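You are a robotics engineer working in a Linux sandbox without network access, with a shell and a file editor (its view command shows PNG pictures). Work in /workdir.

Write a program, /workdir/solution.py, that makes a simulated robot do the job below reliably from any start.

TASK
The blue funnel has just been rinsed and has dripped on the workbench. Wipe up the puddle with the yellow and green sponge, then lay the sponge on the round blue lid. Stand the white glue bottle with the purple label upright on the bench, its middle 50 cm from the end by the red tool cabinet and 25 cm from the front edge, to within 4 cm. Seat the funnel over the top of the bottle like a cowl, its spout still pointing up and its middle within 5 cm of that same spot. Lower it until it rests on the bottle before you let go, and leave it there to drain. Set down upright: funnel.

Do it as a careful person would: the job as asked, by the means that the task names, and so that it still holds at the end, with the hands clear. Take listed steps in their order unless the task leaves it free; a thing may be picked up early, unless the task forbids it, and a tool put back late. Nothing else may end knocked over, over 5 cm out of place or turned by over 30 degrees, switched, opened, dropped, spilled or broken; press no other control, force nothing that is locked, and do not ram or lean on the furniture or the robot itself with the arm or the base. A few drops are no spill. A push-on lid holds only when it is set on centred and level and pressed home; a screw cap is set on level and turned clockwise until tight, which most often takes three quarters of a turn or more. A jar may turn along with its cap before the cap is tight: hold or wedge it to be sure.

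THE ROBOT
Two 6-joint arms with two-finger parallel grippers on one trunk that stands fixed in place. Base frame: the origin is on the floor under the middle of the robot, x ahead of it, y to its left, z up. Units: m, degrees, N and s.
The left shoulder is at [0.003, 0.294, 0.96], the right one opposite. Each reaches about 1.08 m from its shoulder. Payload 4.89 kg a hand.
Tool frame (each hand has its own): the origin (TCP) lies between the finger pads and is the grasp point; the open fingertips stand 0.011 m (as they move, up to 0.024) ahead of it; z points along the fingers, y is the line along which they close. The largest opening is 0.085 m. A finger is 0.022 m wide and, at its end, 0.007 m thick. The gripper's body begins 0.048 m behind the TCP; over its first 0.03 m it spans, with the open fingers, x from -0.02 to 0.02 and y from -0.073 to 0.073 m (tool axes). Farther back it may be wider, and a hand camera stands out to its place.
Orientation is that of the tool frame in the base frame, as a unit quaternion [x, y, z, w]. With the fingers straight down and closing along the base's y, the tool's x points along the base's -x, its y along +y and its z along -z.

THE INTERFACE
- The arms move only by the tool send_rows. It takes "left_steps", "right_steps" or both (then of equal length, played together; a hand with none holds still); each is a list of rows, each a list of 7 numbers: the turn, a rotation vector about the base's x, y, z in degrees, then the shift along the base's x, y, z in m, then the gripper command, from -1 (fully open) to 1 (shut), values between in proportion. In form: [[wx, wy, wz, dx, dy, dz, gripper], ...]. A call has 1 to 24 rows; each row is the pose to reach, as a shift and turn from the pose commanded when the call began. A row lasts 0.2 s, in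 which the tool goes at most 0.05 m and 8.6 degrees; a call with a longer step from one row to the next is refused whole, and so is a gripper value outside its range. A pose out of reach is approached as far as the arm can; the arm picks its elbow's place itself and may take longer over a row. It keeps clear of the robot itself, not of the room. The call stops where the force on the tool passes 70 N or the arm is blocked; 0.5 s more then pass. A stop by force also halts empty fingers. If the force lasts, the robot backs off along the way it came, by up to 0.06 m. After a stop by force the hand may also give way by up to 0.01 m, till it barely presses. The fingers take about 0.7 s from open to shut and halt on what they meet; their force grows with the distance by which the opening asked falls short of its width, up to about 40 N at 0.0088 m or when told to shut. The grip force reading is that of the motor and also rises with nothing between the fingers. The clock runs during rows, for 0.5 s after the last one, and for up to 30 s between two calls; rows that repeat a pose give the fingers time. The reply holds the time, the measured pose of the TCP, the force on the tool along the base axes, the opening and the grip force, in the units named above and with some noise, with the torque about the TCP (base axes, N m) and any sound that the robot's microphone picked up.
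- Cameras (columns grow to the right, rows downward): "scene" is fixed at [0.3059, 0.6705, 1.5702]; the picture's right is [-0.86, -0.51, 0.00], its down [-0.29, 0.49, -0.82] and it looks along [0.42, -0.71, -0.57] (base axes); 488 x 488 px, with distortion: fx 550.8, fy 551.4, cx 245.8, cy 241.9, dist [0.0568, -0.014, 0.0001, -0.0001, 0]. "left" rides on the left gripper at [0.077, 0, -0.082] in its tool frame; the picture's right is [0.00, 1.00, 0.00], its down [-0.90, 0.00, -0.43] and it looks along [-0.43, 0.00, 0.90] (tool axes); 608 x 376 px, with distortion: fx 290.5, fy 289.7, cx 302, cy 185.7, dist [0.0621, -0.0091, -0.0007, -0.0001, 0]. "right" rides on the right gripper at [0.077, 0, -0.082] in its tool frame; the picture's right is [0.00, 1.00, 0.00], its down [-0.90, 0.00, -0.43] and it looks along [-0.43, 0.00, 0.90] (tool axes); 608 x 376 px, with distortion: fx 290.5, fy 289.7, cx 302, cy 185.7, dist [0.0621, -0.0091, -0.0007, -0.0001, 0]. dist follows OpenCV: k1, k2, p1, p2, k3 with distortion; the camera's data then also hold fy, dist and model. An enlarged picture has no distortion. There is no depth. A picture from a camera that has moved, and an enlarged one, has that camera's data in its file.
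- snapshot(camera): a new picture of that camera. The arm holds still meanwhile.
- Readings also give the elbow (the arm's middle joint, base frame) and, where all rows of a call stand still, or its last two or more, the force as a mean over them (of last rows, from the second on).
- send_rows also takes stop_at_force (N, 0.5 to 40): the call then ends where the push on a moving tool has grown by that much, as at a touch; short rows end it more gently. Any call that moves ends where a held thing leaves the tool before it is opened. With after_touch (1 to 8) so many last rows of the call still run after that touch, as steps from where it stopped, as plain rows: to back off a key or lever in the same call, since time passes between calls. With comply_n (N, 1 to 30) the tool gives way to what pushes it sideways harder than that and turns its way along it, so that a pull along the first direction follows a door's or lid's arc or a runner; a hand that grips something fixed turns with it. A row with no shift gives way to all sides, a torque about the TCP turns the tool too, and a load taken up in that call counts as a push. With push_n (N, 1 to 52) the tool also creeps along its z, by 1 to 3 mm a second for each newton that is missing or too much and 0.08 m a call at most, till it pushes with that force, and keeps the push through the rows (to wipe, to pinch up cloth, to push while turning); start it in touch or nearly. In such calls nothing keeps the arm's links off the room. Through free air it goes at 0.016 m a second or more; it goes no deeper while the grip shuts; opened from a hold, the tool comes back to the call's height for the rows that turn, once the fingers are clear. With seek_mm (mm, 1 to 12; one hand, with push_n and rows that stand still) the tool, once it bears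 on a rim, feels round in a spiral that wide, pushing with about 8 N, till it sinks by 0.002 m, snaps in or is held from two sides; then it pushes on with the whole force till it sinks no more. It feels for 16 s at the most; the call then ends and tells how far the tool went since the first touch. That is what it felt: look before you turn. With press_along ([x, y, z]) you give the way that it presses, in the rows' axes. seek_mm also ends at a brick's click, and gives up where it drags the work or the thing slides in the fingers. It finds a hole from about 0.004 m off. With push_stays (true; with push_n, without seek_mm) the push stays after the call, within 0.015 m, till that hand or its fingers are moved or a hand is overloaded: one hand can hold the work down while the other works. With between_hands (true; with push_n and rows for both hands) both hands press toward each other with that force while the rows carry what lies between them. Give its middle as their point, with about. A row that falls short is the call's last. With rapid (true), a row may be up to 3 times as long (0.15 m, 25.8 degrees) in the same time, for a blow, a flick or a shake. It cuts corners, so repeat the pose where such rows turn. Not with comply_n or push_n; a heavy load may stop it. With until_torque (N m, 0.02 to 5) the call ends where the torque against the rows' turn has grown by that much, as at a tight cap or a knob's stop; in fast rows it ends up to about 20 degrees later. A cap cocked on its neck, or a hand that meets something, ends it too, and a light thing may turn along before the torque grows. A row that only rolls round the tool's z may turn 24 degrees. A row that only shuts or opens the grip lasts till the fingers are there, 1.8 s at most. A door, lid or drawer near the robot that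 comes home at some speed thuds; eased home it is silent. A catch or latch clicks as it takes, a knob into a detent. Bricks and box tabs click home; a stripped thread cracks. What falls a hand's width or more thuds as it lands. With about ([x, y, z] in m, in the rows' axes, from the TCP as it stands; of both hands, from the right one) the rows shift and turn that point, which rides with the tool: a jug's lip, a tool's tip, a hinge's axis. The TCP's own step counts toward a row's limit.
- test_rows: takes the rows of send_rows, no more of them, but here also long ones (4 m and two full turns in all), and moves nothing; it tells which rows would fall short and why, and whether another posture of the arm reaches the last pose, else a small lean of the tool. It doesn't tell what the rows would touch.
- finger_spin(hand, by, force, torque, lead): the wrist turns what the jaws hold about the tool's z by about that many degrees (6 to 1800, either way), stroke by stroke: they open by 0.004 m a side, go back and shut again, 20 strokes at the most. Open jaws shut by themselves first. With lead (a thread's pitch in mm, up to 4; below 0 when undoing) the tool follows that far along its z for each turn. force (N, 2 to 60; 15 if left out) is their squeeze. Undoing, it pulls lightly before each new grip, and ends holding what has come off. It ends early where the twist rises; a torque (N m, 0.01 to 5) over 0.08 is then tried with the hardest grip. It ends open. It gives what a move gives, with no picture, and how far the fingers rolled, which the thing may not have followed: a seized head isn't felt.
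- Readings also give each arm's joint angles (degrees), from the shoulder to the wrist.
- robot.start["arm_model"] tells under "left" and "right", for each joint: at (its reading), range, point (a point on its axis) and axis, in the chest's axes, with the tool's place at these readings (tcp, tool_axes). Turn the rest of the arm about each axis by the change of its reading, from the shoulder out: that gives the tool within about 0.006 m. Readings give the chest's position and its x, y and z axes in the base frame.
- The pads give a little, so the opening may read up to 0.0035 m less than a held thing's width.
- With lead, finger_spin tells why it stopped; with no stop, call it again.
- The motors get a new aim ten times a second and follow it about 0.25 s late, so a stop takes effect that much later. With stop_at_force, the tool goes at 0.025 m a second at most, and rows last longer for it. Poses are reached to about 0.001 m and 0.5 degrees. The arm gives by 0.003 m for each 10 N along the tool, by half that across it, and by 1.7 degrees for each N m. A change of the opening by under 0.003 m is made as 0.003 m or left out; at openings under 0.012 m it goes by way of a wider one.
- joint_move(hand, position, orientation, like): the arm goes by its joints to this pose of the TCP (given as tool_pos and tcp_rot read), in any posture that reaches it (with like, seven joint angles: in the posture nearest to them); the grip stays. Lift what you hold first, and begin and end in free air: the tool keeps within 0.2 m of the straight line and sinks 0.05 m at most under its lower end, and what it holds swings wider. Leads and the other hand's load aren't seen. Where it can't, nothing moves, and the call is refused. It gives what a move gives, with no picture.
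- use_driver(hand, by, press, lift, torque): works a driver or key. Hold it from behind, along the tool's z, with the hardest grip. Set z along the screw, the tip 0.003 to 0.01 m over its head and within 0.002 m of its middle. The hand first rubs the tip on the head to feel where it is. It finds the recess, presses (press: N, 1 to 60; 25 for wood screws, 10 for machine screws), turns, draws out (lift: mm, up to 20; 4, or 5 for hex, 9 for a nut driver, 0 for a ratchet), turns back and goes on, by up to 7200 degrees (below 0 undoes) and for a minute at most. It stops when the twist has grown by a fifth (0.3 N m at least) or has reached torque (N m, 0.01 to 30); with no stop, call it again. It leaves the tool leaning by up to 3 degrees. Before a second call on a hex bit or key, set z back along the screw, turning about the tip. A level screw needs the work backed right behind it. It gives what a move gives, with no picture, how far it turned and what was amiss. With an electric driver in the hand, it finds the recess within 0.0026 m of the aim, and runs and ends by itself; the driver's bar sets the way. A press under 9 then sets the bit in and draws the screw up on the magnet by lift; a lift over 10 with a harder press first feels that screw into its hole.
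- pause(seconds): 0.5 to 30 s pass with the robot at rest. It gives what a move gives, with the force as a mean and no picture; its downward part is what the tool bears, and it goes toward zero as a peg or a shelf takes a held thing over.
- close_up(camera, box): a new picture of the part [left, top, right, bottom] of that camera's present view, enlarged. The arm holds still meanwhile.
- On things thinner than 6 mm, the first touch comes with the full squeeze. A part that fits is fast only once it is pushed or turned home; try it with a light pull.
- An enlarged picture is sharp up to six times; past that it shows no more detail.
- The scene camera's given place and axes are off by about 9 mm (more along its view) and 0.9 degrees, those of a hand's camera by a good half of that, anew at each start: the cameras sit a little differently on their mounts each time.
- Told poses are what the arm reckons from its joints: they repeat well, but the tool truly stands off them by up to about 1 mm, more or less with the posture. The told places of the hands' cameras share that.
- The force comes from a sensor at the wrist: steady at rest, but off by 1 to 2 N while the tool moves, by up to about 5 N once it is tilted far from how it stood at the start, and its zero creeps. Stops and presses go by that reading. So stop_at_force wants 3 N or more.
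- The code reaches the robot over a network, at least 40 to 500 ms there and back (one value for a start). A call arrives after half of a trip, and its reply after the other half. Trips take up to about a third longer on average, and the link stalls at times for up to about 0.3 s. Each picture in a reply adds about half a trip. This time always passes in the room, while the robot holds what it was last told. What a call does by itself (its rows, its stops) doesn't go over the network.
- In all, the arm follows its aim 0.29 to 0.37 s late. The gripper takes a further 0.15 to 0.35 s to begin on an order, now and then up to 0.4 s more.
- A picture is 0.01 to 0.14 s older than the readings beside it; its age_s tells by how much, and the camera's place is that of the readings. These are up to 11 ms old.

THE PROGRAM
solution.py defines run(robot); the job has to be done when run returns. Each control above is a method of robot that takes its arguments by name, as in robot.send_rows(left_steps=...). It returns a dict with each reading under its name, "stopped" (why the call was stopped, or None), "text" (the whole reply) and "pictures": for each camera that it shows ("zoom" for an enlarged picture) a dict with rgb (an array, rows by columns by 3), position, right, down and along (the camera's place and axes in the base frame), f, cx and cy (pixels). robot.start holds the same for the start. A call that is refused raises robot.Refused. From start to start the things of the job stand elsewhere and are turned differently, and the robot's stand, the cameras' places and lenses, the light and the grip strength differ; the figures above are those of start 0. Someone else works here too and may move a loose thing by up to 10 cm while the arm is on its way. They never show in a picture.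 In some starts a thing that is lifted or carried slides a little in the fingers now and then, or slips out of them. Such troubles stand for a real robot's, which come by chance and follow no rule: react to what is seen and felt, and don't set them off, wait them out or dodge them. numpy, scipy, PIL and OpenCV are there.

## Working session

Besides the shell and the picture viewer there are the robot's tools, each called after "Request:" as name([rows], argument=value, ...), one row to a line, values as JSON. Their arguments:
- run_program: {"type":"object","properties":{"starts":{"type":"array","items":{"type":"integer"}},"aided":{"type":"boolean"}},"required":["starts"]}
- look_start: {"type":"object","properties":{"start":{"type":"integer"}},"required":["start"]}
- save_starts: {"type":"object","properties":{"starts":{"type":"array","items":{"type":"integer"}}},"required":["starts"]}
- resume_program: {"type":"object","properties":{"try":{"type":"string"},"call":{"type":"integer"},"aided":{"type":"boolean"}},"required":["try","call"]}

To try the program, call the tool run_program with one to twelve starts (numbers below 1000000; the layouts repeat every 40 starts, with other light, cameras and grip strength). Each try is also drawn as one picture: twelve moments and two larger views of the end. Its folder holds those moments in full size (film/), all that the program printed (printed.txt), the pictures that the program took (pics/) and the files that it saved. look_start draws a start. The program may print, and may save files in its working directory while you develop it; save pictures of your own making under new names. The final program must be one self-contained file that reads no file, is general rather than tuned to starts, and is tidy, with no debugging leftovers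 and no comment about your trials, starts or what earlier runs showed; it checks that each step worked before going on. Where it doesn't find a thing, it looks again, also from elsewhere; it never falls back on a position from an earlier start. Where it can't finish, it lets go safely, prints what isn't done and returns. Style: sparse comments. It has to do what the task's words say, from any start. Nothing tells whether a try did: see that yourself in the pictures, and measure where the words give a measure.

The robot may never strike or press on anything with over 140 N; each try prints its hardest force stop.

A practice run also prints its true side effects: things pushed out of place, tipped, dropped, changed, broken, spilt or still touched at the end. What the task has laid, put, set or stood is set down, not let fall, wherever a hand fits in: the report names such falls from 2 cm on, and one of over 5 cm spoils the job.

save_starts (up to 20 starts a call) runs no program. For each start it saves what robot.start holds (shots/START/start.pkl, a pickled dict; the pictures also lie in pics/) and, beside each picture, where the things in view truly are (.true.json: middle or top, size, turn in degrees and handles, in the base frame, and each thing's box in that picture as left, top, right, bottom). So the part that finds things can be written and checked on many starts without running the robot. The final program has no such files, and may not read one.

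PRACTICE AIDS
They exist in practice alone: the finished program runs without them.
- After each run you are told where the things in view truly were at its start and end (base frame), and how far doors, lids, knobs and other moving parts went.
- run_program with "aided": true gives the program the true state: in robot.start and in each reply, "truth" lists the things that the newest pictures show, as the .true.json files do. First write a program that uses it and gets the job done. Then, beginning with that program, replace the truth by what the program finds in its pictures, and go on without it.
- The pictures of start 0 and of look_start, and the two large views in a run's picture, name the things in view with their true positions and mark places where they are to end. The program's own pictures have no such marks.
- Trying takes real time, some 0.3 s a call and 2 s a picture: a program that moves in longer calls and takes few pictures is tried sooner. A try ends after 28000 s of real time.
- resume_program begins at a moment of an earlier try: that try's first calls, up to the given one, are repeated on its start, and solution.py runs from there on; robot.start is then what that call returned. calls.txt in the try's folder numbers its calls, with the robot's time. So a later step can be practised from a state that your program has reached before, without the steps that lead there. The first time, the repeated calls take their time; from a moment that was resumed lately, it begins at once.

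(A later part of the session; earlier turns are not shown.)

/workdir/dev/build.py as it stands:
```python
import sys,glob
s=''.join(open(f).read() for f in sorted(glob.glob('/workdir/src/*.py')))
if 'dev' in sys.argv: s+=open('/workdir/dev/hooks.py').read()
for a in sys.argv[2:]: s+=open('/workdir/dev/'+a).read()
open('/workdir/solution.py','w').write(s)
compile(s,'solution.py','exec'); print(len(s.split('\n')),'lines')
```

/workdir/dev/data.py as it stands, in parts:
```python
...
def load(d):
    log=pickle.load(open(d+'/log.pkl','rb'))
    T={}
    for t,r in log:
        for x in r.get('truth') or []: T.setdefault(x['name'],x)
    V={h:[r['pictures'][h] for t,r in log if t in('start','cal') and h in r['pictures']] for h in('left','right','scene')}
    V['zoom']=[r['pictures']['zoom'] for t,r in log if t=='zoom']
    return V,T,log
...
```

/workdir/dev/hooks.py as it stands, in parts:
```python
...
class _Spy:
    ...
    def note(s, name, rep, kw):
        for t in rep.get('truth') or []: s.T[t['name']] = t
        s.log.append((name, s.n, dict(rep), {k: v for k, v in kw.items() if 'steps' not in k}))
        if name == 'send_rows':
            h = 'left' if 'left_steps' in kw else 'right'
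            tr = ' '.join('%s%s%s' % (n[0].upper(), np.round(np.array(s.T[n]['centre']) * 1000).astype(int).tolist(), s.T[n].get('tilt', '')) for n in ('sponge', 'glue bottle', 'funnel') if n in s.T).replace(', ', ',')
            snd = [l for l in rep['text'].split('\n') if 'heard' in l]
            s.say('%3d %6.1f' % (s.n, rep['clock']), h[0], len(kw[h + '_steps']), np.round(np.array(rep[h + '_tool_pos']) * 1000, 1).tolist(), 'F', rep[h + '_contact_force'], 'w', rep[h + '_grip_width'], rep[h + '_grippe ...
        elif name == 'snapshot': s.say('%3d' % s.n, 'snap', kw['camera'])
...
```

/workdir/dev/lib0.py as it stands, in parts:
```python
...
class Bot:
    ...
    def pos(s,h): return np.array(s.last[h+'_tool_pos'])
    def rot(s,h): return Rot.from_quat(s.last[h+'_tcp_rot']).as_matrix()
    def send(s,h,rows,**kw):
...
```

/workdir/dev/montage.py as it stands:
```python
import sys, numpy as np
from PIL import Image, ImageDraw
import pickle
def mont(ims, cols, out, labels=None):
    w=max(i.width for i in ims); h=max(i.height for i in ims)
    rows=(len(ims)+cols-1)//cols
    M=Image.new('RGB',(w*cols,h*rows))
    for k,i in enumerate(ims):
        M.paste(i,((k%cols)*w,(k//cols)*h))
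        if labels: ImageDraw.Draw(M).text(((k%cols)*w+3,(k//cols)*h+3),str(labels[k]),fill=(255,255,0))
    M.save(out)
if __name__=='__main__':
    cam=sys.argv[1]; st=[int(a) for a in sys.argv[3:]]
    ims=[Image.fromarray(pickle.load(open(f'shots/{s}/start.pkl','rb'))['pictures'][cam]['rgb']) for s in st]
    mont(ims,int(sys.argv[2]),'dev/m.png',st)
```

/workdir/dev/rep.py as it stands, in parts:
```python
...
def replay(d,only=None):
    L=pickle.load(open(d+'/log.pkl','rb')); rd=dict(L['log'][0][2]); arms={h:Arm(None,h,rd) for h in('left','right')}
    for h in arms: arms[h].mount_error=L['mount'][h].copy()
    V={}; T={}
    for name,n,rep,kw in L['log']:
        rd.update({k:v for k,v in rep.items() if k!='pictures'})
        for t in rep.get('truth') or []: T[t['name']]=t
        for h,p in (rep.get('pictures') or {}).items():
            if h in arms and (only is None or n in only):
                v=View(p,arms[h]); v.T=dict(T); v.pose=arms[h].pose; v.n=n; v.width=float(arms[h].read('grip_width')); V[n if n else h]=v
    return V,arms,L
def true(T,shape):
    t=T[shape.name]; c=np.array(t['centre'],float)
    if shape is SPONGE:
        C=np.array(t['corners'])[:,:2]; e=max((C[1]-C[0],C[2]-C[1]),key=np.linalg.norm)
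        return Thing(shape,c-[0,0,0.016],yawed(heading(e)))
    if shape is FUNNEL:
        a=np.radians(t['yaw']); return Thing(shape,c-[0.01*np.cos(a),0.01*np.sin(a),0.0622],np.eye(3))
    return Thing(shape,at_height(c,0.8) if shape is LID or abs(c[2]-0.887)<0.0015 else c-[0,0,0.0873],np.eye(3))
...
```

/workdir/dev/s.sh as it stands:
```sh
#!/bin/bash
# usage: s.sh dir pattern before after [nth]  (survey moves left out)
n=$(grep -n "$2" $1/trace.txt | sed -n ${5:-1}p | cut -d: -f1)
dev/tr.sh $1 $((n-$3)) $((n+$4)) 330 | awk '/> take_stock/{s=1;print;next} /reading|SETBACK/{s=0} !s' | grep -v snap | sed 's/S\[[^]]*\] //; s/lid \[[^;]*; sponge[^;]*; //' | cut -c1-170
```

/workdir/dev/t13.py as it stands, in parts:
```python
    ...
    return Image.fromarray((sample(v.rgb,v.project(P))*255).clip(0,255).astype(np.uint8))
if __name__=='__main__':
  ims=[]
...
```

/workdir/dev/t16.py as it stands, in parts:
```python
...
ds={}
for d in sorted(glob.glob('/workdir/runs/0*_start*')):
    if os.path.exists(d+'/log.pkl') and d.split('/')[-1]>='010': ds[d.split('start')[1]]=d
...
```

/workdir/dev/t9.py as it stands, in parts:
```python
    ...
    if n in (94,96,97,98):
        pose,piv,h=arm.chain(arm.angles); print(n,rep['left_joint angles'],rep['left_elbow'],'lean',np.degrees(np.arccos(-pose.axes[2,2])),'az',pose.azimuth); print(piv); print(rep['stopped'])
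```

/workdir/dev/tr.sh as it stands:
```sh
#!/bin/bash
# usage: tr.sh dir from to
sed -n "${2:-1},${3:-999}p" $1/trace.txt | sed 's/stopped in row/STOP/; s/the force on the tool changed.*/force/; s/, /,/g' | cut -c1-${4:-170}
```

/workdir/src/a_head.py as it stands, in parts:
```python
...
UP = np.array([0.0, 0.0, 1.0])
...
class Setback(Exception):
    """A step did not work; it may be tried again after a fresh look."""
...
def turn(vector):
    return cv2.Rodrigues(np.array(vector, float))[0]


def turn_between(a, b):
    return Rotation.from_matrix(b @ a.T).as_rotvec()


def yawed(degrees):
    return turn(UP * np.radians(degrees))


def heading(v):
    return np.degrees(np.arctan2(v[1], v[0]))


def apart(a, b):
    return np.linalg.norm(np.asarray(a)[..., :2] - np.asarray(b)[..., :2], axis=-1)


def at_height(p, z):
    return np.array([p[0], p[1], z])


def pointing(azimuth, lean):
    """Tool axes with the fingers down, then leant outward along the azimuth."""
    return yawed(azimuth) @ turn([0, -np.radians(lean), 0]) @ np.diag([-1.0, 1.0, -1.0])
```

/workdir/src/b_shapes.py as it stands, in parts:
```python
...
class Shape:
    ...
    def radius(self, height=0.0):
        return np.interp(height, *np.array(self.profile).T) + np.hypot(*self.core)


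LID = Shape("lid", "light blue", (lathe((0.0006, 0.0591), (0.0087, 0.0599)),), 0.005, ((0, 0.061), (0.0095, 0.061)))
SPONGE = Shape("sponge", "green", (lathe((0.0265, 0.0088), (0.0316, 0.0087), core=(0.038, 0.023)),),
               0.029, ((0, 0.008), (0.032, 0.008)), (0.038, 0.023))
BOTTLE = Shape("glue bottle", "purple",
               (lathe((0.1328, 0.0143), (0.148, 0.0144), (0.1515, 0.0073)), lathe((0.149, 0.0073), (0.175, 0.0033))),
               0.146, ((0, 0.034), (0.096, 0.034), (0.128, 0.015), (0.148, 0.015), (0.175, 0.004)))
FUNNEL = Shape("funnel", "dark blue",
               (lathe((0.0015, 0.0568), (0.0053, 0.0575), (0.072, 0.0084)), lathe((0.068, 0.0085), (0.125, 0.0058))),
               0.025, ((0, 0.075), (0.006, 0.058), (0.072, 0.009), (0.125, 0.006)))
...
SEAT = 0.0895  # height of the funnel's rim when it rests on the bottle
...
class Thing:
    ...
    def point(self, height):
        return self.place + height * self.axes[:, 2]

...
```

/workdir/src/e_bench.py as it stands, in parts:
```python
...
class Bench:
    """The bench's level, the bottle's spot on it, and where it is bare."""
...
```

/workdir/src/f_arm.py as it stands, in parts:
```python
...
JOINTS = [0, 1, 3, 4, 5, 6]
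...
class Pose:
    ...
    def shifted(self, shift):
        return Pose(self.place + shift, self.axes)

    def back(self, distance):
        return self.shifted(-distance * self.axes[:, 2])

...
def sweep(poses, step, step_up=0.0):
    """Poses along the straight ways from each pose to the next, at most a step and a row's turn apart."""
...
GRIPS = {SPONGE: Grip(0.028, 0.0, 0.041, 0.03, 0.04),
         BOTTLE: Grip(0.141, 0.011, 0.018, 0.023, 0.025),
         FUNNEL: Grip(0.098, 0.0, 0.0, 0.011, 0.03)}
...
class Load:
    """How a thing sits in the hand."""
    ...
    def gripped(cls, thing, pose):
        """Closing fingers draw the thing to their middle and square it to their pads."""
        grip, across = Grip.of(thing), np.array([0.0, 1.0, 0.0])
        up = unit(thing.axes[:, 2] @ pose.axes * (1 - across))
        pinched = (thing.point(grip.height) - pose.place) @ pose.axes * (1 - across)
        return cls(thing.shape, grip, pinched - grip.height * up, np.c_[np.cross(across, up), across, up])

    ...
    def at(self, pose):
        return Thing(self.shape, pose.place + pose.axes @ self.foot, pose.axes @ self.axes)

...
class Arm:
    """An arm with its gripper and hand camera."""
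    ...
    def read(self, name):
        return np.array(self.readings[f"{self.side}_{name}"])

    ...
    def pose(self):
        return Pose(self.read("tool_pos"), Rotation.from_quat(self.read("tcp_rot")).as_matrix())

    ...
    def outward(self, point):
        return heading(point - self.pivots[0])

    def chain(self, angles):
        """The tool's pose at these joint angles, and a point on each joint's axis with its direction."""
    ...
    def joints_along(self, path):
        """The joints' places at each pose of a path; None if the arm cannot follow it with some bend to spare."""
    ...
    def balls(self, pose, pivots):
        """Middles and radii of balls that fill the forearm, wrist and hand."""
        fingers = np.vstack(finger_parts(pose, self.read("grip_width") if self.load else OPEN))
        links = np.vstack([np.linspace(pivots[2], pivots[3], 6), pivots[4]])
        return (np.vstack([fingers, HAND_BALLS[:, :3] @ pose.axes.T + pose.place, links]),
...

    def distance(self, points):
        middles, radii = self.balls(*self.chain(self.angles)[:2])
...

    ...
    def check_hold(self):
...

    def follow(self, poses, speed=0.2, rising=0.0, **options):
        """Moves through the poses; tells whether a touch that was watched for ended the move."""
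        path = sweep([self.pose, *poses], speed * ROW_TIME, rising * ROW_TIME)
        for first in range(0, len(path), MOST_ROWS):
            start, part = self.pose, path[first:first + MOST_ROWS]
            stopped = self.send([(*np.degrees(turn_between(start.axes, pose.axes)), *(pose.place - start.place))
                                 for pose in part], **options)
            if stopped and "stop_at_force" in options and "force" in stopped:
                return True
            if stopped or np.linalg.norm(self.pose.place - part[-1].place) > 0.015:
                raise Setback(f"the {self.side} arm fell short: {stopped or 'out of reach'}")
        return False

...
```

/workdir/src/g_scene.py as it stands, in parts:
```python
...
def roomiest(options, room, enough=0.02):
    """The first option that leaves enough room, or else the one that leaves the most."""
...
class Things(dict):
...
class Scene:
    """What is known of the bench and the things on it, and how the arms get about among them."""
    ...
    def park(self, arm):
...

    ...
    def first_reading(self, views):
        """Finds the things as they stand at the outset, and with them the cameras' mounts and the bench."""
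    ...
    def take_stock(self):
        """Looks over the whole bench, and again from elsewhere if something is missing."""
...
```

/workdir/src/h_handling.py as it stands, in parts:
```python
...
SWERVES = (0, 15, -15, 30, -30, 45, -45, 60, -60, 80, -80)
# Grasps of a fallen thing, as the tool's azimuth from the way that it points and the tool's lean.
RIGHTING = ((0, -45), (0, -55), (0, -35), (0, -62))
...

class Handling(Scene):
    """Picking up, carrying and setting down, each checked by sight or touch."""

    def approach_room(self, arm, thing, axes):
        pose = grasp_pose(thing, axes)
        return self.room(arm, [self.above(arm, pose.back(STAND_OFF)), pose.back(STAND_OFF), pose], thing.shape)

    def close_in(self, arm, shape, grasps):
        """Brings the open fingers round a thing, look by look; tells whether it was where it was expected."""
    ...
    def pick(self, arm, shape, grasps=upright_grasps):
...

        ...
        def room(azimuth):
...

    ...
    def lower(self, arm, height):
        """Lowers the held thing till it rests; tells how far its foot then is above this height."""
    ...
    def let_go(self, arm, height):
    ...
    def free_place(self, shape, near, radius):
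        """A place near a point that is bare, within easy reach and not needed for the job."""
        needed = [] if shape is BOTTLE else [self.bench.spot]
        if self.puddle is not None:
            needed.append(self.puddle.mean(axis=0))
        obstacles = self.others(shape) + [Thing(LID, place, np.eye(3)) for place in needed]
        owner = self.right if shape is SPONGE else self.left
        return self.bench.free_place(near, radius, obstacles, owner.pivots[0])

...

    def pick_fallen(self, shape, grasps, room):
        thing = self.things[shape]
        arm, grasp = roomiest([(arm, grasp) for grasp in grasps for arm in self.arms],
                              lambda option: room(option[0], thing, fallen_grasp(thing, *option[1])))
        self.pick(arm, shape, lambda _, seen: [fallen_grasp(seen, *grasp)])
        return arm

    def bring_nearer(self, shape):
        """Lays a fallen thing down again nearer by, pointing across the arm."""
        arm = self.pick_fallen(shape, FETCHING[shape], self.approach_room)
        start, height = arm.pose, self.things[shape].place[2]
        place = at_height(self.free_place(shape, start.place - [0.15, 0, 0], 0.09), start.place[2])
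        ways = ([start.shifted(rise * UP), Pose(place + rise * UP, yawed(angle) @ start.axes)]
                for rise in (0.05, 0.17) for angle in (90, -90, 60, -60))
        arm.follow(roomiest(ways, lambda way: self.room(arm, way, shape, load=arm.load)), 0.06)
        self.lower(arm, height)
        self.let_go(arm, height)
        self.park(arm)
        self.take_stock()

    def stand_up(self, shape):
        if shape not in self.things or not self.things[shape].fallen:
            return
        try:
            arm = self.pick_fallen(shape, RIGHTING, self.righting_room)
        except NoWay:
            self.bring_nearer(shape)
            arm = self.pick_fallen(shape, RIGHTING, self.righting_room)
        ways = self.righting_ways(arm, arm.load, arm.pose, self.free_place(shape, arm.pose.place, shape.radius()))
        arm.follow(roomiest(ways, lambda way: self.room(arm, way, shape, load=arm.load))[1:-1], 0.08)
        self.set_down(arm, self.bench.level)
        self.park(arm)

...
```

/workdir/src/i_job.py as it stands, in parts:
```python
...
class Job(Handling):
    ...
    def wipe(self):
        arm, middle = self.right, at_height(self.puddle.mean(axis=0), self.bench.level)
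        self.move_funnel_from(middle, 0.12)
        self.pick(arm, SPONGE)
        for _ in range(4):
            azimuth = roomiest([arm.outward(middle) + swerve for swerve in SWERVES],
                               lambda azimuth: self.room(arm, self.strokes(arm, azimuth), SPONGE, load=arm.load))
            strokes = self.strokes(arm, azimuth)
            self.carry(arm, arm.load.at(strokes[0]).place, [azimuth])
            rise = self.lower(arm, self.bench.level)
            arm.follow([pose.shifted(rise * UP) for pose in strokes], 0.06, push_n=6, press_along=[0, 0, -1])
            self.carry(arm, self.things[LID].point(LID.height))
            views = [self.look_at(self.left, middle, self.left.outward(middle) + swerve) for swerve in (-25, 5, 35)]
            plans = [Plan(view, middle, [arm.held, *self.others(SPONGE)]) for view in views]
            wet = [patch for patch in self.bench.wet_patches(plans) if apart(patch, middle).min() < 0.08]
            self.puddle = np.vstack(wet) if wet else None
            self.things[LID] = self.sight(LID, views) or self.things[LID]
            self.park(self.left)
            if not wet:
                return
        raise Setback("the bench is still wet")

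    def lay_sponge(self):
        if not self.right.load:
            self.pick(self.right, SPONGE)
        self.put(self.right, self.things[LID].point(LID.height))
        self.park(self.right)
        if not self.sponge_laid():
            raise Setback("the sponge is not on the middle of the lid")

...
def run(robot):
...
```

View /workdir/runs/026_start25/film.png

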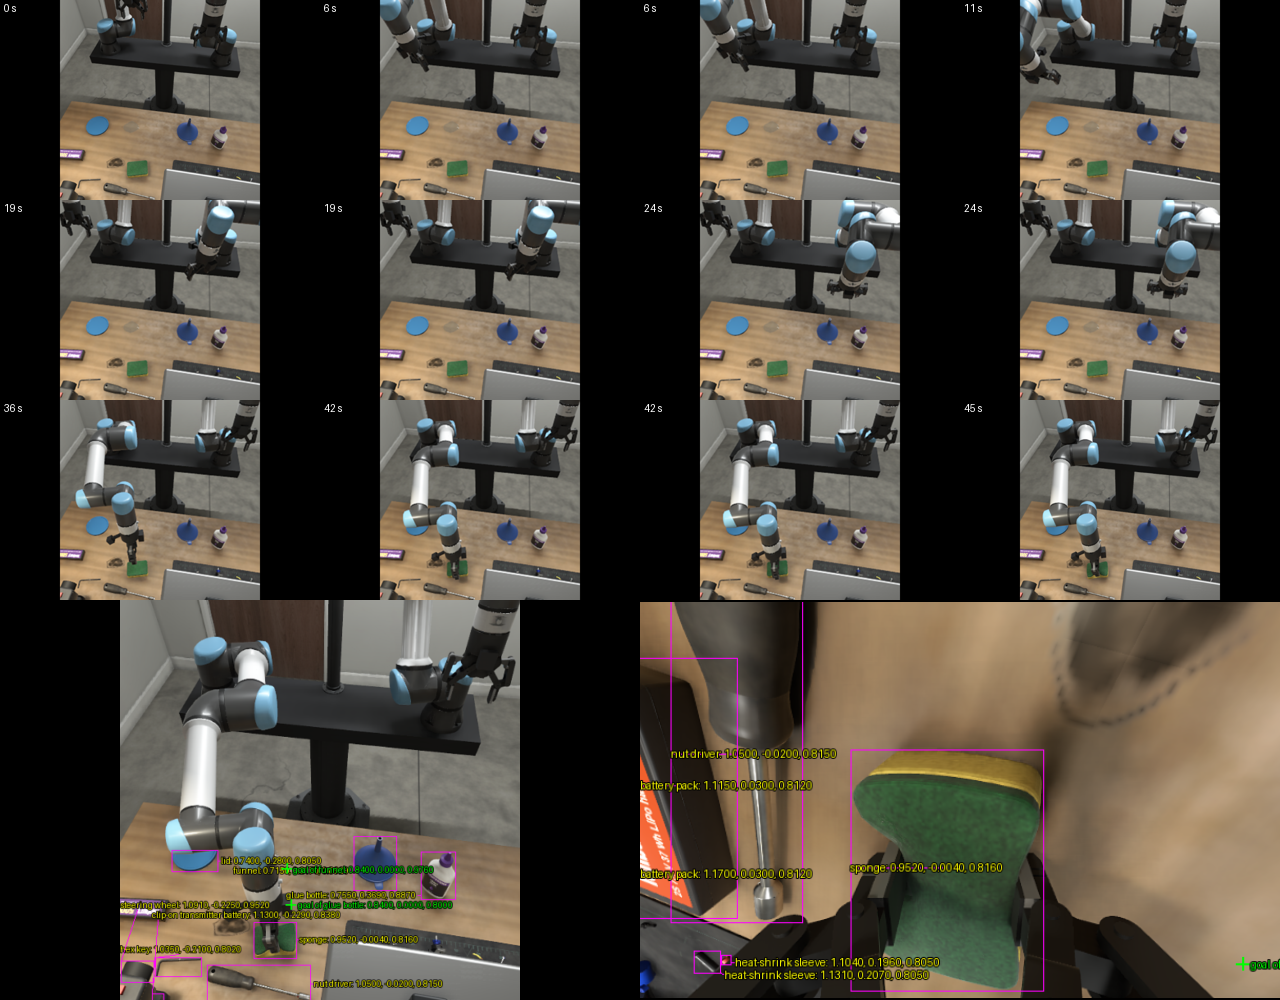

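```bash
cd /workdir && tail -5 runs/026_start25/calls.txt | cut -c1-300; cat > dev/t19.py <<'E'
exec(open('/workdir/dev/rep.py').read())
import json
np.set_printoptions(precision=3)
st=pickle.load(open('/workdir/shots/0/start.pkl','rb')); rd=dict(st); arm=Arm(None,'right',rd)
print(np.degrees(arm.limits).T, arm.pivots)
def maxr(axes,z=0.828,az=12):
    lo,hi=0.7,1.25
    for _ in range(9):
        m=(lo+hi)/2; p=at_height(arm.pivots[0],z)+yawed(az)@[m,0,0]
        path=sweep([arm.pose,Pose(at_height(arm.pivots[0],1.0)+yawed(az)@[0.7,0,0],axes),Pose(p,axes)],0.05)
        if arm.joints_along(path): lo=m
        else: hi=m
    return lo
for z in (0.828,0.868,0.93): print(z,[(l,round(maxr(pointing(12,l),z),3)) for l in (0,8,16,24,30,45)])
for alpha in (0,30,60,75,90,-60,-75,-90):
    print(alpha,[((pitch,roll),round(maxr(pointing(12+alpha,pitch)@turn([np.radians(roll),0,0])),3)) for pitch in (0,30,45) for roll in (-16,0,16)])
for s in range(20):
    T={}
    for c in('left','right','scene'):
        j=json.load(open(f'/workdir/shots/{s}/pics/000_{c}.true.json'))
        for t in (j if isinstance(j,list) else j.get('things',j.get('truth'))): T[t['name']]=t
    sp=true(T,SPONGE); print(s,(sp.place-true(T,LID).place)[:2],'r %.3f'%apart(sp.place,arm.pivots[0]),'alpha %.0f'%((heading(sp.lengthwise)-arm.outward(sp.place)+90)%180-90))
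E
python dev/t19.py
```

```text
22 39.1 s snapshot
23 42.1 s send_rows
24 42.2 s snapshot
25 43.2 s send_rows
26 45.3 s send_rows
[[-170.  -95.    2.  -66. -170. -175.]
 [ 170.  112.  164.  273.  170.  175.]] [[ 0.06  -0.42   0.96 ]
 [ 0.056 -0.282  0.96 ]
 [ 0.013 -0.414  1.383]
 [ 0.392 -0.404  1.48 ]
 [ 0.389 -0.277  1.48 ]
 [ 0.489 -0.274  1.38 ]]
0.828 [(0, 0.916), (8, 0.95), (16, 0.983), (24, 1.012), (30, 1.031), (45, 1.065)]
0.868 [(0, 0.909), (8, 0.945), (16, 0.978), (24, 1.008), (30, 1.029), (45, 1.065)]
0.93 [(0, 0.896), (8, 0.932), (16, 0.967), (24, 1.0), (30, 1.021), (45, 1.063)]
0 [((0, -16), 0.914), ((0, 0), 0.916), ((0, 16), 0.915), ((30, -16), 1.027), ((30, 0), 1.031), ((30, 16), 1.022), ((45, -16), 1.06), ((45, 0), 1.065), ((45, 16), 1.054)]
30 [((0, -16), 0.877), ((0, 0), 0.916), ((0, 16), 0.949), ((30, -16), 0.98), ((30, 0), 1.017), ((30, 16), 1.041), ((45, -16), 1.015), ((45, 0), 1.048), ((45, 16), 1.067)]
60 [((0, -16), 0.851), ((0, 0), 0.916), ((0, 16), 0.974), ((30, -16), 0.907), ((30, 0), 0.974), ((30, 16), 1.027), ((45, -16), 0.927), ((45, 0), 0.994), ((45, 16), 1.041)]
75 [((0, -16), 0.845), ((0, 0), 0.916), ((0, 16), 0.98), ((30, -16), 0.868), ((30, 0), 0.943), ((30, 16), 1.006), ((45, -16), 0.871), ((45, 0), 0.951), ((45, 16), 1.013)]
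90 [((0, -16), 0.843), ((0, 0), 0.916), ((0, 16), 0.983), ((30, -16), 0.831), ((30, 0), 0.908), ((30, 16), 0.979), ((45, -16), 0.818), ((45, 0), 0.899), ((45, 16), 0.974)]
-60 [((0, -16), 0.974), ((0, 0), 0.916), ((0, 16), 0.853), ((30, -16), 1.022), ((30, 0), 0.972), ((30, 16), 0.911), ((45, -16), 1.032), ((45, 0), 0.987), ((45, 16), 0.93)]
-75 [((0, -16), 0.98), ((0, 0), 0.916), ((0, 16), 0.845), ((30, -16), 1.002), ((30, 0), 0.944), ((30, 16), 0.874), ((45, -16), 1.003), ((45, 0), 0.95), ((45, 16), 0.882)]
-90 [((0, -16), 0.983), ((0, 0), 0.916), ((0, 16), 0.843), ((30, -16), 0.976), ((30, 0), 0.912), ((30, 16), 0.839), ((45, -16), 0.969), ((45, 0), 0.906), ((45, 16), 0.83)]
0 [0.17  0.205] r 0.853 alpha 86
1 [0.163 0.29 ] r 0.813 alpha 79
2 [0.212 0.102] r 0.876 alpha -32
3 [0.155 0.271] r 0.842 alpha -73
4 [0.218 0.306] r 0.870 alpha 61
5 [0.183 0.248] r 0.881 alpha -25
6 [0.161 0.07 ] r 0.848 alpha -34
7 [0.133 0.074] r 0.772 alpha 52
8 [0.169 0.296] r 0.867 alpha 7
9 [0.199 0.166] r 0.837 alpha -11
10 [0.132 0.09 ] r 0.783 alpha -56
11 [0.157 0.182] r 0.880 alpha -85
12 [0.123 0.192] r 0.804 alpha 50
13 [0.226 0.274] r 0.884 alpha 81
14 [0.2   0.238] r 0.867 alpha 69
15 [0.152 0.266] r 0.793 alpha -75
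16 [0.133 0.236] r 0.830 alpha 86
17 [0.137 0.286] r 0.877 alpha 51
18 [0.129 0.325] r 0.865 alpha -45
19 [0.125 0.253] r 0.784 alpha 50
```

```bash
cd /workdir && python - <<'E'
def sub(f,a,b):
    p='src/'+f; s=open(p).read(); assert s.count(a)==1,(f,a,s.count(a)); open(p,'w').write(s.replace(a,b))
def between(f,a,b,new):
    p='src/'+f; s=open(p).read(); i=s.index(a); j=s.index(b,i); open(p,'w').write(s[:i]+new+s[j:])
between('h_handling.py','# Grasps of a fallen thing','class Handling','''# Grasps as the tool's azimuth from the thing's length, its lean and its roll.
RIGHTING = ((0, -45), (0, -55), (0, -35), (0, -62))
FETCHING = {BOTTLE: ((0, 0), (0, 15), (180, 0), (0, 30)),
            FUNNEL: ((180, 0), (180, 15), (0, -30)),
            SPONGE: sorted(itertools.product((0, 180, 15, -15, 165, 195), (0, 15, -15, 30, -30), (0, 8, -8, 16, -16)),
                           key=lambda grasp: (grasp[0] % 180 > 0, abs(grasp[1]) + 2 * abs(grasp[2])))}


def aligned(thing, azimuth, lean, roll=0):
    return pointing(heading(thing.lengthwise) + azimuth, lean) @ turn([np.radians(roll), 0, 0])


def upright_grasps(arm, thing):
    """Tool axes for taking a thing, the handiest first."""
    outward = arm.outward(thing.place)
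    if thing.shape is not SPONGE:
        return [pointing(outward + swerve, lean) for lean in (45, 30, 15) for swerve in SWERVES]
    along = (heading(thing.lengthwise) - outward + 90) % 180 - 90
    return [pointing(outward + azimuth, 0) for azimuth in (along, along + 180)]


''')
sub('h_handling.py','''        needed = [] if shape is BOTTLE else [self.bench.spot]
        if self.puddle is not None:
            needed.append(self.puddle.mean(axis=0))
''','''        needed = [self.bench.spot] if shape is FUNNEL else []
        if self.puddle is not None:
            needed.append(at_height(self.puddle.mean(axis=0), self.bench.level))
''')
between('h_handling.py','    def pick_fallen','    def stand_up','''    def pick_with_either(self, shape, grasps, room):
        """Takes a thing with the arm that is better placed; returns that arm."""
        thing = self.things[shape]
        arm, best = roomiest([(arm, grasp) for grasp in grasps for arm in self.arms],
                             lambda option: room(option[0], thing, aligned(thing, *option[1])))
        self.pick(arm, shape, lambda _, seen: [aligned(seen, *grasp) for grasp in (best, *grasps)])
        return arm

    def bring_nearer(self, shape):
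        """Moves a thing that is hard to reach nearer by, a fallen one so that it points across the arm."""
        arm = self.pick_with_either(shape, FETCHING[shape], self.approach_room)
        start, lifted, thing = arm.pose, arm.pose.back(0.05), self.things[shape]
        height = thing.place[2] if thing.fallen else self.bench.level
        place = self.free_place(shape, start.place - [0.15, 0, 0], max(shape.radius(), shape.height / 2) + 0.005)
        place[2] = lifted.place[2]
        ways = ([lifted, lifted.shifted(rise * UP), Pose(place + rise * UP, yawed(angle) @ start.axes)]
                for rise in (0, 0.12) for angle in ((90, -90, 60, -60) if thing.fallen else (0, 45, -45)))
        arm.follow(roomiest(ways, lambda way: self.room(arm, way, shape, load=arm.load)), 0.06)
        self.lower(arm, height)
        self.let_go(arm, height)
        self.park(arm)
        self.take_stock()

    def pick_sponge(self):
        try:
            self.pick(self.right, SPONGE)
        except NoWay:
            self.park(self.right)
            self.bring_nearer(SPONGE)
            self.pick(self.right, SPONGE)

''')
p='src/h_handling.py'; s=open(p).read(); s=s.replace('self.pick_fallen(','self.pick_with_either('); open(p,'w').write(s)
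sub('i_job.py','        self.pick(arm, SPONGE)\n','        self.pick_sponge()\n')
sub('i_job.py','            self.pick(self.right, SPONGE)\n','            self.pick_sponge()\n')
E
grep -n "fallen_grasp\|pick_fallen" src/*.py dev/*.py; cat dev/mis3.py; cat dev/plan.py; python dev/build.py dev
```

```text
dev/t12.py:20:            arm,g=roomiest([(a,g) for g in RIGHTING for a in s.arms],lambda o:s.righting_room(o[0],t,fallen_grasp(t,*o[1]))); r='%s%d'%(arm.side[0],g[1])
dev/t12.py:22:            try: arm,g=roomiest([(a,g) for g in FETCHING[sh] for a in s.arms],lambda o:s.approach_room(o[0],t,fallen_grasp(t,*o[1]))); r='fetch'

ATTEMPTS = 1
def MISCHIEF(spy):
    key = int(round(spy.start['left_tool_pos'][0] * 1e4))
    def w(j):
        arm, middle = j.right, at_height(j.puddle.mean(axis=0), j.bench.level)
        j.pick(arm, SPONGE)
        def look():
            for swerve in (-3, 5, 13): j.look_at(j.left, middle, j.left.outward(middle) + swerve); print(spy.n, end=' ')
            print('t', j.left.readings['clock'])
        for k in range(4 if key == 4479 else 1):
            azimuth = arm.outward(middle); strokes = j.strokes(arm, azimuth)
            if key == 4479: strokes = strokes[:5]
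            j.carry(arm, arm.load.at(strokes[0]).place, [azimuth]); rise = j.lower(arm, j.bench.level)
            arm.follow([pose.shifted(rise * UP) for pose in strokes], 0.06, push_n=6, press_along=[0, 0, -1])
            j.carry(arm, j.things[LID].point(LID.height)); look()
            if key != 4479:
                for _ in range(3): spy.pause(seconds=30); look()
            j.park(j.left)
        j.lay_sponge(); j.puddle = None
    Job.work = w
    Job.bottle_stood = Job.funnel_seated = lambda j: True

PLAN = {4494: (0.06, -90, (0, 0)), 4453: (0.02, 160, (0, 0)), 3711: (0.055, 120, (0, 0)), None: ('bottle', -90, None)}
1427 lines
```

Request:
run_program(starts=[20,25,65], aided=true)

```text
start 20: the program ran to its end; ended at 271 s after 146 calls; force stops 0; side effects: none; picture: runs/027_start20/film.png
truly, at the start (base frame, m): sponge middle [0.948, -0.149, 0.816]; lid middle [0.74, -0.38, 0.805], turned -90.0 degrees; glue bottle middle [0.67, 0.257, 0.887], turned 110.0 degrees; arms' mounting strip top [0.725, 0.4, 0.8], turned -90.0 degrees; funnel middle [0.684, 0.027, 0.862], turned -162.0 degrees
truly, at the end (base frame, m): sponge middle [0.74, -0.379, 0.826]; lid middle [0.74, -0.38, 0.805], turned -90.0 degrees; glue bottle middle [0.842, -0.097, 0.887], turned 92.0 degrees; arms' mounting strip top [0.725, 0.4, 0.8], turned -90.0 degrees; funnel middle [0.832, -0.1, 0.952], turned -165.0 degrees
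truly, parts that move: steering wheel turns from -35 (shut) to 35 (open) degrees: -0 at the start, -0 to -0 on the way, -0 at the end; front right wheel hub turns from 0 (shut) to 360 (open) degrees: 0 at the start, 0 to 0 on the way, 0 at the end; front outer door latch turns from 0 (shut) to 90 (open) degrees: 0 at the start, 0 to 0 on the way, 0 at the end; throttle trigger slides from 0 (shut) to 12 (open) mm: -0 at the start, -0 to -0 on the way, -0 at the end; transmitter power switch slides from 0 (shut) to 8 (open) mm: 0 at the start, 0 to 0 on the way, 0 at the end
Done: the puddle is wiped up, the sponge is on the lid and the funnel sits on the bottle.

start 25: the program ran to its end; ended at 263 s after 142 calls; force stops 0; side effects: none; picture: runs/027_start25/film.png
truly, at the start (base frame, m): sponge middle [0.947, -0.006, 0.816]; lid middle [0.74, -0.28, 0.805], turned -90.0 degrees; glue bottle middle [0.755, 0.369, 0.887], turned 55.0 degrees; arms' mounting strip top [0.725, 0.5, 0.8], turned -90.0 degrees; funnel middle [0.715, 0.217, 0.862], turned 13.0 degrees
truly, at the end (base frame, m): sponge middle [0.741, -0.281, 0.826]; lid middle [0.74, -0.28, 0.805], turned -90.0 degrees; glue bottle middle [0.842, 0.002, 0.887], turned 32.0 degrees; arms' mounting strip top [0.725, 0.5, 0.8], turned -90.0 degrees; funnel middle [0.852, 0.002, 0.952], turned 3.0 degrees
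truly, parts that move: steering wheel turns from -35 (shut) to 35 (open) degrees: -0 at the start, -0 to -0 on the way, -0 at the end; transmitter power switch slides from 0 (shut) to 8 (open) mm: 0 at the start, 0 to 0 on the way, 0 at the end; front right wheel hub turns from 0 (shut) to 360 (open) degrees: 0 at the start, 0 to 0 on the way, 0 at the end; throttle trigger slides from 0 (shut) to 12 (open) mm: -0 at the start, -0 to -0 on the way, -0 at the end; outer battery door turns from 0 (shut) to 90 (open) degrees: 90 at the start, 90 to 90 on the way, 90 at the end; front outer door latch turns from 0 (shut) to 90 (open) degrees: 0 at the start, 0 to 0 on the way, 0 at the end
Done: the puddle is wiped up, the sponge is on the lid and the funnel sits on the bottle.

start 65: the program ran to its end; ended at 276 s after 142 calls; force stops 0; side effects: none; picture: runs/027_start65/film.png
truly, at the start (base frame, m): sponge middle [0.947, -0.006, 0.816]; lid middle [0.74, -0.28, 0.805], turned -90.0 degrees; glue bottle middle [0.755, 0.369, 0.887], turned 55.0 degrees; arms' mounting strip top [0.725, 0.5, 0.8], turned -90.0 degrees; funnel middle [0.715, 0.217, 0.862], turned 13.0 degrees
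truly, at the end (base frame, m): sponge middle [0.74, -0.279, 0.826]; lid middle [0.74, -0.28, 0.805], turned -90.0 degrees; glue bottle middle [0.84, 0.004, 0.887], turned 31.0 degrees; arms' mounting strip top [0.725, 0.5, 0.8], turned -90.0 degrees; funnel middle [0.849, 0.004, 0.952], turned 2.0 degrees
truly, parts that move: steering wheel turns from -35 (shut) to 35 (open) degrees: -0 at the start, -0 to -0 on the way, -0 at the end; front right wheel hub turns from 0 (shut) to 360 (open) degrees: 0 at the start, 0 to 0 on the way, 0 at the end; throttle trigger slides from 0 (shut) to 12 (open) mm: -0 at the start, -0 to -0 on the way, -0 at the end; outer battery door turns from 0 (shut) to 90 (open) degrees: 90 at the start, 90 to 90 on the way, 90 at the end; front outer door latch turns from 0 (shut) to 90 (open) degrees: 0 at the start, 0 to 0 on the way, 0 at the end; transmitter power switch slides from 0 (shut) to 8 (open) mm: 0 at the start, 0 to 0 on the way, 0 at the end
Done: the puddle is wiped up, the sponge is on the lid and the funnel sits on the bottle.
```

```bash
cd /workdir && for s in 20 25; do dev/s.sh runs/027_start$s "> bring_nearer" 3 26 | cut -c1-200; echo; done; cat dev/mis1.py | head -60
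```

```text
   > pick right sponge
   > close_in right sponge 
   ! SETBACK in close_in : there is no clear way within reach
   > bring_nearer sponge
   > pick right sponge 
   > close_in right sponge 
 19   38.5 r 24 [866.7,-154.0,1048.5] F [-0.1,-0.2,0.4] w 0.0853 0.1 | G[670,257,887]0 F[684,27,862]0 
 20   40.0 r 4 [926.2,-134.9,925.0] F [-0.1,0.2,-0.1] w 0.0853 0.1 | G[670,257,887]0 F[684,27,862]0 
   = sight sponge [948.1,-150.9,799.8] tilt 0.0 m 0.93
 22   43.1 r 11 [937.6,-144.1,875.6] F [0.2,0.1,0.2] w 0.0853 0.1 | G[670,257,887]0 F[684,27,862]0 
   = sight sponge [947.9,-151.4,799.8] tilt 0.0 m 0.95
 24   46.0 r 10 [947.7,-151.5,828.6] F [-0.1,0.3,-0.2] w 0.0853 0.0 | G[670,257,887]0 F[684,27,862]0 
   = sight sponge [948.0,-151.7,801.0] tilt 0.0 m 0.94
 26   47.0 r 1 [947.8,-151.6,829.7] F [-0.4,-0.1,0.3] w 0.0853 0.1 | G[670,257,887]0 F[684,27,862]0 
 27   49.4 r 3 [947.9,-150.7,832.8] F [-0.8,-0.2,4.5] w 0.0403 8.6 | G[670,257,887]0 F[684,27,862]0 
 28   53.1 r 15 [840.0,-120.7,877.9] F [0.3,0.1,0.2] w 0.04 6.7 | G[670,257,887]0 F[684,27,862]0 
 29   55.8 r 13 [840.0,-120.8,836.7] F [-0.3,-0.3,1.9] w 0.04 7.3 | G[670,257,887]0 F[684,27,862]0 STOP 11 (right hand): force
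 30   57.1 r 5 [840.1,-120.5,835.2] F [0.1,-0.2,2.1] w 0.0403 8.4 | G[670,257,887]0 F[684,27,862]0 STOP 3 (right hand): force
 31   58.2 r 5 [840.2,-120.5,834.2] F [0.0,0.0,3.0] w 0.0403 7.7 | G[670,257,887]0 F[684,27,862]0 STOP 3 (right hand): force
   = lower 5.5 mm
   > let_go right 
 32   59.2 r 1 [840.0,-121.0,833.9] F [-0.1,0.6,3.6] w 0.0403 7.8 | G[670,257,887]0 F[684,27,862]0 
 33   61.1 r 3 [839.9,-120.9,832.9] F [-0.7,-0.3,0.4] w 0.0853 0.0 | G[670,257,887]0 F[684,27,862]0 
 34   62.9 r 5 [817.4,-107.5,928.8] F [0.1,0.4,-0.1] w 0.0853 0.0 | G[670,257,887]0 F[684,27,862]0 
 35   68.4 r 24 [490.5,-346.7,1166.3] F [-0.1,0.0,0.0] w 0.0853 0.1 | G[670,257,887]0 F[684,27,862]0 
 36   69.9 r 4 [449.9,-379.7,1180.5] F [0.5,0.1,0.3] w 0.0853 0.1 | G[670,257,887]0 F[684,27,862]0 
   > take_stock

   > pick right sponge
   > close_in right sponge 
   ! SETBACK in close_in : there is no clear way within reach
   > bring_nearer sponge
   > pick left sponge 
   > close_in left sponge 
 19   38.4 l 22 [934.0,42.9,916.4] F [0.5,-0.4,1.9] w 0.0851 0.0 | G[755,369,887]0 F[715,217,862]0 
   = sight sponge [945.4,-4.9,801.7] tilt 0.0 m 0.91
 21   41.3 l 10 [939.2,20.2,873.0] F [0.4,0.5,1.6] w 0.0851 0.0 | G[755,369,887]0 F[715,217,862]0 
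   = sight sponge [945.3,-5.6,801.7] tilt 0.0 m 0.95
 23   44.3 l 11 [945.0,-5.4,829.6] F [0.3,0.6,1.6] w 0.0851 0.1 | G[755,369,887]0 F[715,217,862]0 
   = sight sponge [945.4,-6.1,801.7] tilt 0.0 m 0.94
 25   45.6 l 1 [945.6,-5.8,830.6] F [0.8,0.3,1.6] w 0.0851 0.0 | G[755,369,887]0 F[715,217,862]0 
 26   47.7 l 3 [945.9,-5.4,833.1] F [0.2,1.6,5.9] w 0.0429 7.6 | G[755,369,887]0 F[715,217,862]0 
 27   52.4 l 20 [779.3,29.5,873.2] F [0.0,-0.4,1.7] w 0.0424 5.5 | G[755,369,887]0 F[715,217,862]0 
 28   55.1 l 12 [780.1,29.5,836.4] F [0.6,-0.4,3.2] w 0.0424 7.0 | G[755,369,887]0 F[715,217,862]0 STOP 10 (left hand): force
 29   56.2 l 5 [780.0,29.5,835.3] F [-0.1,0.8,4.0] w 0.0429 6.6 | G[755,369,887]0 F[715,217,862]0 STOP 3 (left hand): force
   = lower 5.0 mm
   > let_go left 
 30   57.1 l 1 [779.9,29.6,835.0] F [0.1,0.2,4.7] w 0.0429 6.7 | G[755,369,887]0 F[715,217,862]0 
 31   59.3 l 3 [779.9,29.7,833.7] F [0.5,0.3,1.1] w 0.0851 0.0 | G[755,369,887]0 F[715,217,862]0 
 32   61.2 l 6 [767.6,78.2,920.9] F [0.0,0.2,1.2] w 0.0851 0.1 | G[755,369,887]0 F[715,217,862]0 
 33   66.3 l 22 [449.9,379.8,1179.3] F [-0.7,-0.9,0.3] w 0.0851 0.1 | G[755,369,887]0 F[715,217,862]0 
   > take_stock


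ATTEMPTS = 5
def MISCHIEF(spy):
    """Skips the wipe; carries a thing somewhere and pushes it over or drops the funnel."""
    key = int(round(spy.start['left_tool_pos'][0] * 1e4))
    kind, ang, where = PLAN.get(key) or PLAN[None]
    print('key', key, kind, ang, where)
    work = Job.work; state = []
    Job.wiped = lambda j: j.bench is not None
    def w(j):
        if state: return work(j)
        j.puddle = None; arm = j.left
        if not j.sponge_laid(): j.lay_sponge()
        if where is not None and apart(j.things[BOTTLE].place, j.bench.spot + [where[0], where[1], 0]) > 0.02:
            j.pick(arm, BOTTLE); j.put(arm, j.bench.spot + [where[0], where[1], 0]); j.park(arm)
        t = j.things[BOTTLE]
        if kind == 'bottle':
            d = yawed(ang) @ [1, 0, 0]
            ax = pointing(arm.outward(t.place), 30); arm.set_opening(0.0); state.append(1)
            p = Pose(t.point(0.157) - 0.055 * d, ax); j.travel(arm, p)
            arm.follow([p.shifted(d * 0.125)], 0.05)
            arm.follow([arm.pose.shifted(0.1 * UP)])
        else:
            j.pick(arm, FUNNEL); j.carry(arm, t.point(SEAT))
            arm.follow([arm.pose.shifted(yawed(ang) @ [kind, 0, 0])], 0.05); arm.release()
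        state.append(1); spy.pause(seconds=3)
        raise Setback('mischief done')
    Job.work = w
```

```bash
cd /workdir && cat > dev/fuzz.py <<'E'
exec(open('/workdir/dev/rep.py').read())
import sys,os,copy,traceback,io,contextlib
from multiprocessing import Pool
np.set_printoptions(precision=3)
def benches():
    if os.path.exists('/workdir/dev/benches.pkl'): return pickle.load(open('/workdir/dev/benches.pkl','rb'))
    B={}
    for d in sorted(glob.glob('/workdir/runs/0*_start*'))[::-1]:
        if not os.path.exists(d+'/log.pkl') or d.split('/')[-1]<'017': continue
        L=pickle.load(open(d+'/log.pkl','rb')); T={t['name']:t for r in L['log'][:19] for t in r[2].get('truth') or []}
        key=tuple(np.round(T['lid']['centre'][:2],2))
        if key in B: continue
        V,arms,L=replay(d,only=set(range(0,19))); vs=list(V.values())
        s=Scene.__new__(Scene); s.arms=list(arms.values()); s.bench=None; s.first_reading(vs)
        st={k:v for k,v in L['log'][0][2].items() if k!='truth'}
        B[key]=(s.bench.__dict__,s.puddle,st)
    pickle.dump(B,open('/workdir/dev/benches.pkl','wb')); return B
B=benches()
W={}; S={}
def ik(arm,goal):
    angles=arm.angles
    for _ in range(100):
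        pose,pivots,hinges=arm.chain(angles)
        e=np.r_[goal.place-pose.place,0.3*turn_between(pose.axes,goal.axes)]
        if np.linalg.norm(e)<3e-4: return angles
        J=np.c_[np.cross(hinges,pose.place-pivots),0.3*hinges]; st=J@np.linalg.solve(J.T@J+1e-4*np.eye(6),e)
        angles=np.clip(angles+st/max(1,np.abs(st).max()/.3),*arm.limits.T)
def support(t):
    z=S['level']
    if t.shape is SPONGE and apart(t.place,W[LID].place)<.05: return z+LID.height
    if t.shape is FUNNEL and apart(t.place,W[BOTTLE].place)<.02: return z+SEAT
    return z
def send(self,motions,**o):
    start=self.pose; stopped=None; R=self.readings; h=self.side; S['n']+=1
    if S['n'] in S['inject']: S['ev'].append('inject%d'%S['n']); raise Setback('injected %d'%S['n'])
    for m in np.array(motions,float):
        goal=Pose(start.place+m[3:],turn(np.radians(m[:3]))@start.axes); held=S['held'].get(h)
        if 'stop_at_force' in o and held:
            t=held.at(goal)
            if t.place[2]<support(t): goal=goal.shifted((support(t)-t.place[2])*UP); stopped='force'
        a=ik(self,goal)
        if a is None: stopped='reach'; break
        full=np.zeros(7); full[JOINTS]=np.degrees(a)
        R[h+'_joint angles']=full; R[h+'_tool_pos']=goal.place; R[h+'_tcp_rot']=Rotation.from_matrix(goal.axes).as_quat()
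        if held: W[held.shape]=held.at(goal)
        pts,rad=self.balls(goal,self.chain(a)[1])
        for sh,t in W.items():
            if held and sh is held.shape or np.linalg.norm(goal.place-t.point(t.shape.height*.8))<.075 and sh is not LID: continue
            if sh is BOTTLE and apart(W[FUNNEL].place,t.place)<.02: continue
            d=(t.distance(pts)-rad).min()
            if d<0 and 'hit '+sh.name not in S['ev']: S['ev'].append('hit '+sh.name)
        if stopped: break
    if self.opening<.08 and h not in S['held']:
        for sh in (FUNNEL,SPONGE,BOTTLE):
            if np.linalg.norm(W[sh].point(GRIPS[sh].height)-self.pose.place)<.02:
                S['held'][h]=Load.gripped(W[sh],self.pose); R[h+'_grip_width']=GRIPS[sh].least_width+.007; R[h+'_gripper_force']=20; break
    if self.opening>.08:
        held=S['held'].pop(h,None); R[h+'_grip_width']=.085; R[h+'_gripper_force']=0
        if held:
            t=W[held.shape]
            if t.place[2]-support(t)>.015: S['ev'].append('DROP '+t.shape.name)
            W[held.shape]=Thing(t.shape,at_height(t.place,support(t)),yawed(heading(t.axes[:,0])),.9)
    self.check_hold(); return stopped
Arm.send=send
class FV:
    def __init__(s,*a): pass
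    def hide(s,p): pass
Arm.look=lambda s:FV(); View=FV; Plan=FV; fit=lambda t,*a:replace(t,match=.9)
Bench.wet_patches=lambda s,p:[]
def reading(j,views):
    if not j.bench: j.bench=Bench.__new__(Bench); j.bench.__dict__.update(S['bench']); j.puddle=S['puddle']
    j.things=Things({k:replace(v,match=.9) for k,v in W.items()})
Scene.first_reading=Scene.new_reading=reading
Scene.sight=lambda j,sh,v:replace(W[sh],match=.9)
Handling.measure_load=lambda j,a,*v:True
ci=Handling.close_in
def free(sh,p,lid):
    o=p-lid
    if o[0]<-.15+sh.radius() or o[0]>.30-sh.radius() or o[1]<-.2+sh.radius(): return False
    if o[0]>.2-sh.radius() and o[1]>.4-sh.radius(): return False
    if apart(o,[-.021,.184])<.04+sh.radius(): return False
    return all(apart(p,t.place)>sh.radius()+k.radius()*(.8 if k is FUNNEL else 1)+.005 for k,t in W.items() if k is not sh)
def close_in(j,arm,shape,grasps):
    r=S['rng']
    if S['mover'] is shape or S['mover'] is LID and shape is SPONGE:
        sh=S['mover']; S['mover']=None
        for _ in range(50):
            p=W[sh].place+yawed(r.uniform(0,360))@[r.uniform(.04,.1),0,0]
            if free(sh,p,S['lid']): W[sh]=replace(W[sh],place=p); S['ev'].append('moved %s'%sh.name); break
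    return ci(j,arm,shape,grasps)
Handling.close_in=close_in
bn=Handling.bring_nearer
def bring(j,sh): S['ev'].append('fetch'); return bn(j,sh)
Handling.bring_nearer=bring
class FR:
    class Refused(Exception): pass
def one(seed):
    r=np.random.default_rng(seed); keys=sorted(B); key=keys[r.integers(len(keys))] if r.random()<.5 else keys[-1-r.integers(2)]
    bench,puddle,st=B[key]; z=bench['level']; lid=np.r_[key,z]
    W.clear(); W[LID]=Thing(LID,lid,np.eye(3),.9)
    for sh,(x0,x1,y0,y1) in ((SPONGE,(.11,.24,.05,.34)),(BOTTLE,(-.08,.12,.62,.68)),(FUNNEL,(-.09,.09,.33,.59))):
        while True:
            p=lid+[r.uniform(x0,x1),r.uniform(y0,y1),0]
            if free(sh,p,lid): break
        W[sh]=Thing(sh,p,yawed(r.uniform(0,360)),.9)
    W0=dict(W)
    S.update(n=0,ev=[],held={},bench=bench,puddle=puddle,level=z,lid=lid,rng=r,mover=[None,None,SPONGE,BOTTLE,FUNNEL,LID][r.integers(6)],inject=set(r.integers(1,110,INJ)))
    robot=FR(); robot.start=dict(st); out=io.StringIO()
    try:
        with contextlib.redirect_stdout(out): run(robot)
    except Exception: out.write(traceback.format_exc()[-700:])
    txt=out.getvalue(); lines=[l for l in txt.strip().split('\n') if 'injected' not in l]
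    bad=len(lines)>1 or not lines[-1].startswith('Done') or any(e[:3] in('hit','DRO') for e in S['ev'])
    return bad,'%d lid %s S %s a%.0f B %s F %s | %s | %s'%(seed,np.array(key),(W0[SPONGE].place-lid)[:2],heading(W0[SPONGE].lengthwise),(W0[BOTTLE].place-lid)[:2],(W0[FUNNEL].place-lid)[:2],' '.join(S['ev']),' / '.join(k+('' if n==1 else ' x%d'%n) for k,n in ((k,len(list(g))) for k,g in itertools.groupby(lines)))[:900].replace('the puddle is wiped up, the sponge is on the lid and the funnel sits on the bottle.',''))
if __name__=='__main__':
    INJ=int(sys.argv[1]); seeds=range(*map(int,sys.argv[2].split(':'))) if ':' in sys.argv[2] else list(map(int,sys.argv[2].split(',')))
    cv2.setNumThreads(1); n=f=0
    with Pool(2) as p:
        for bad,t in p.imap(one,seeds):
            n+=bad; f+='fetch' in t
            if bad: print(t,flush=True)
    print(n,'of',len(seeds),'odd;',f,'fetches; benches',len(B))
E
time OMP_NUM_THREADS=1 OPENBLAS_NUM_THREADS=1 timeout 560 python dev/fuzz.py 0 0:60
```

```text
24 lid [ 0.74 -0.38] S [0.185 0.197] a-157 B [0.034 0.672] F [0.044 0.543] | moved sponge fetch | Setback: the right arm fell short: reach. / Done: 
1 of 60 odd; 26 fetches; benches 9
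real	1m31.939s
user	2m8.427s
sys	0m1.816s
```

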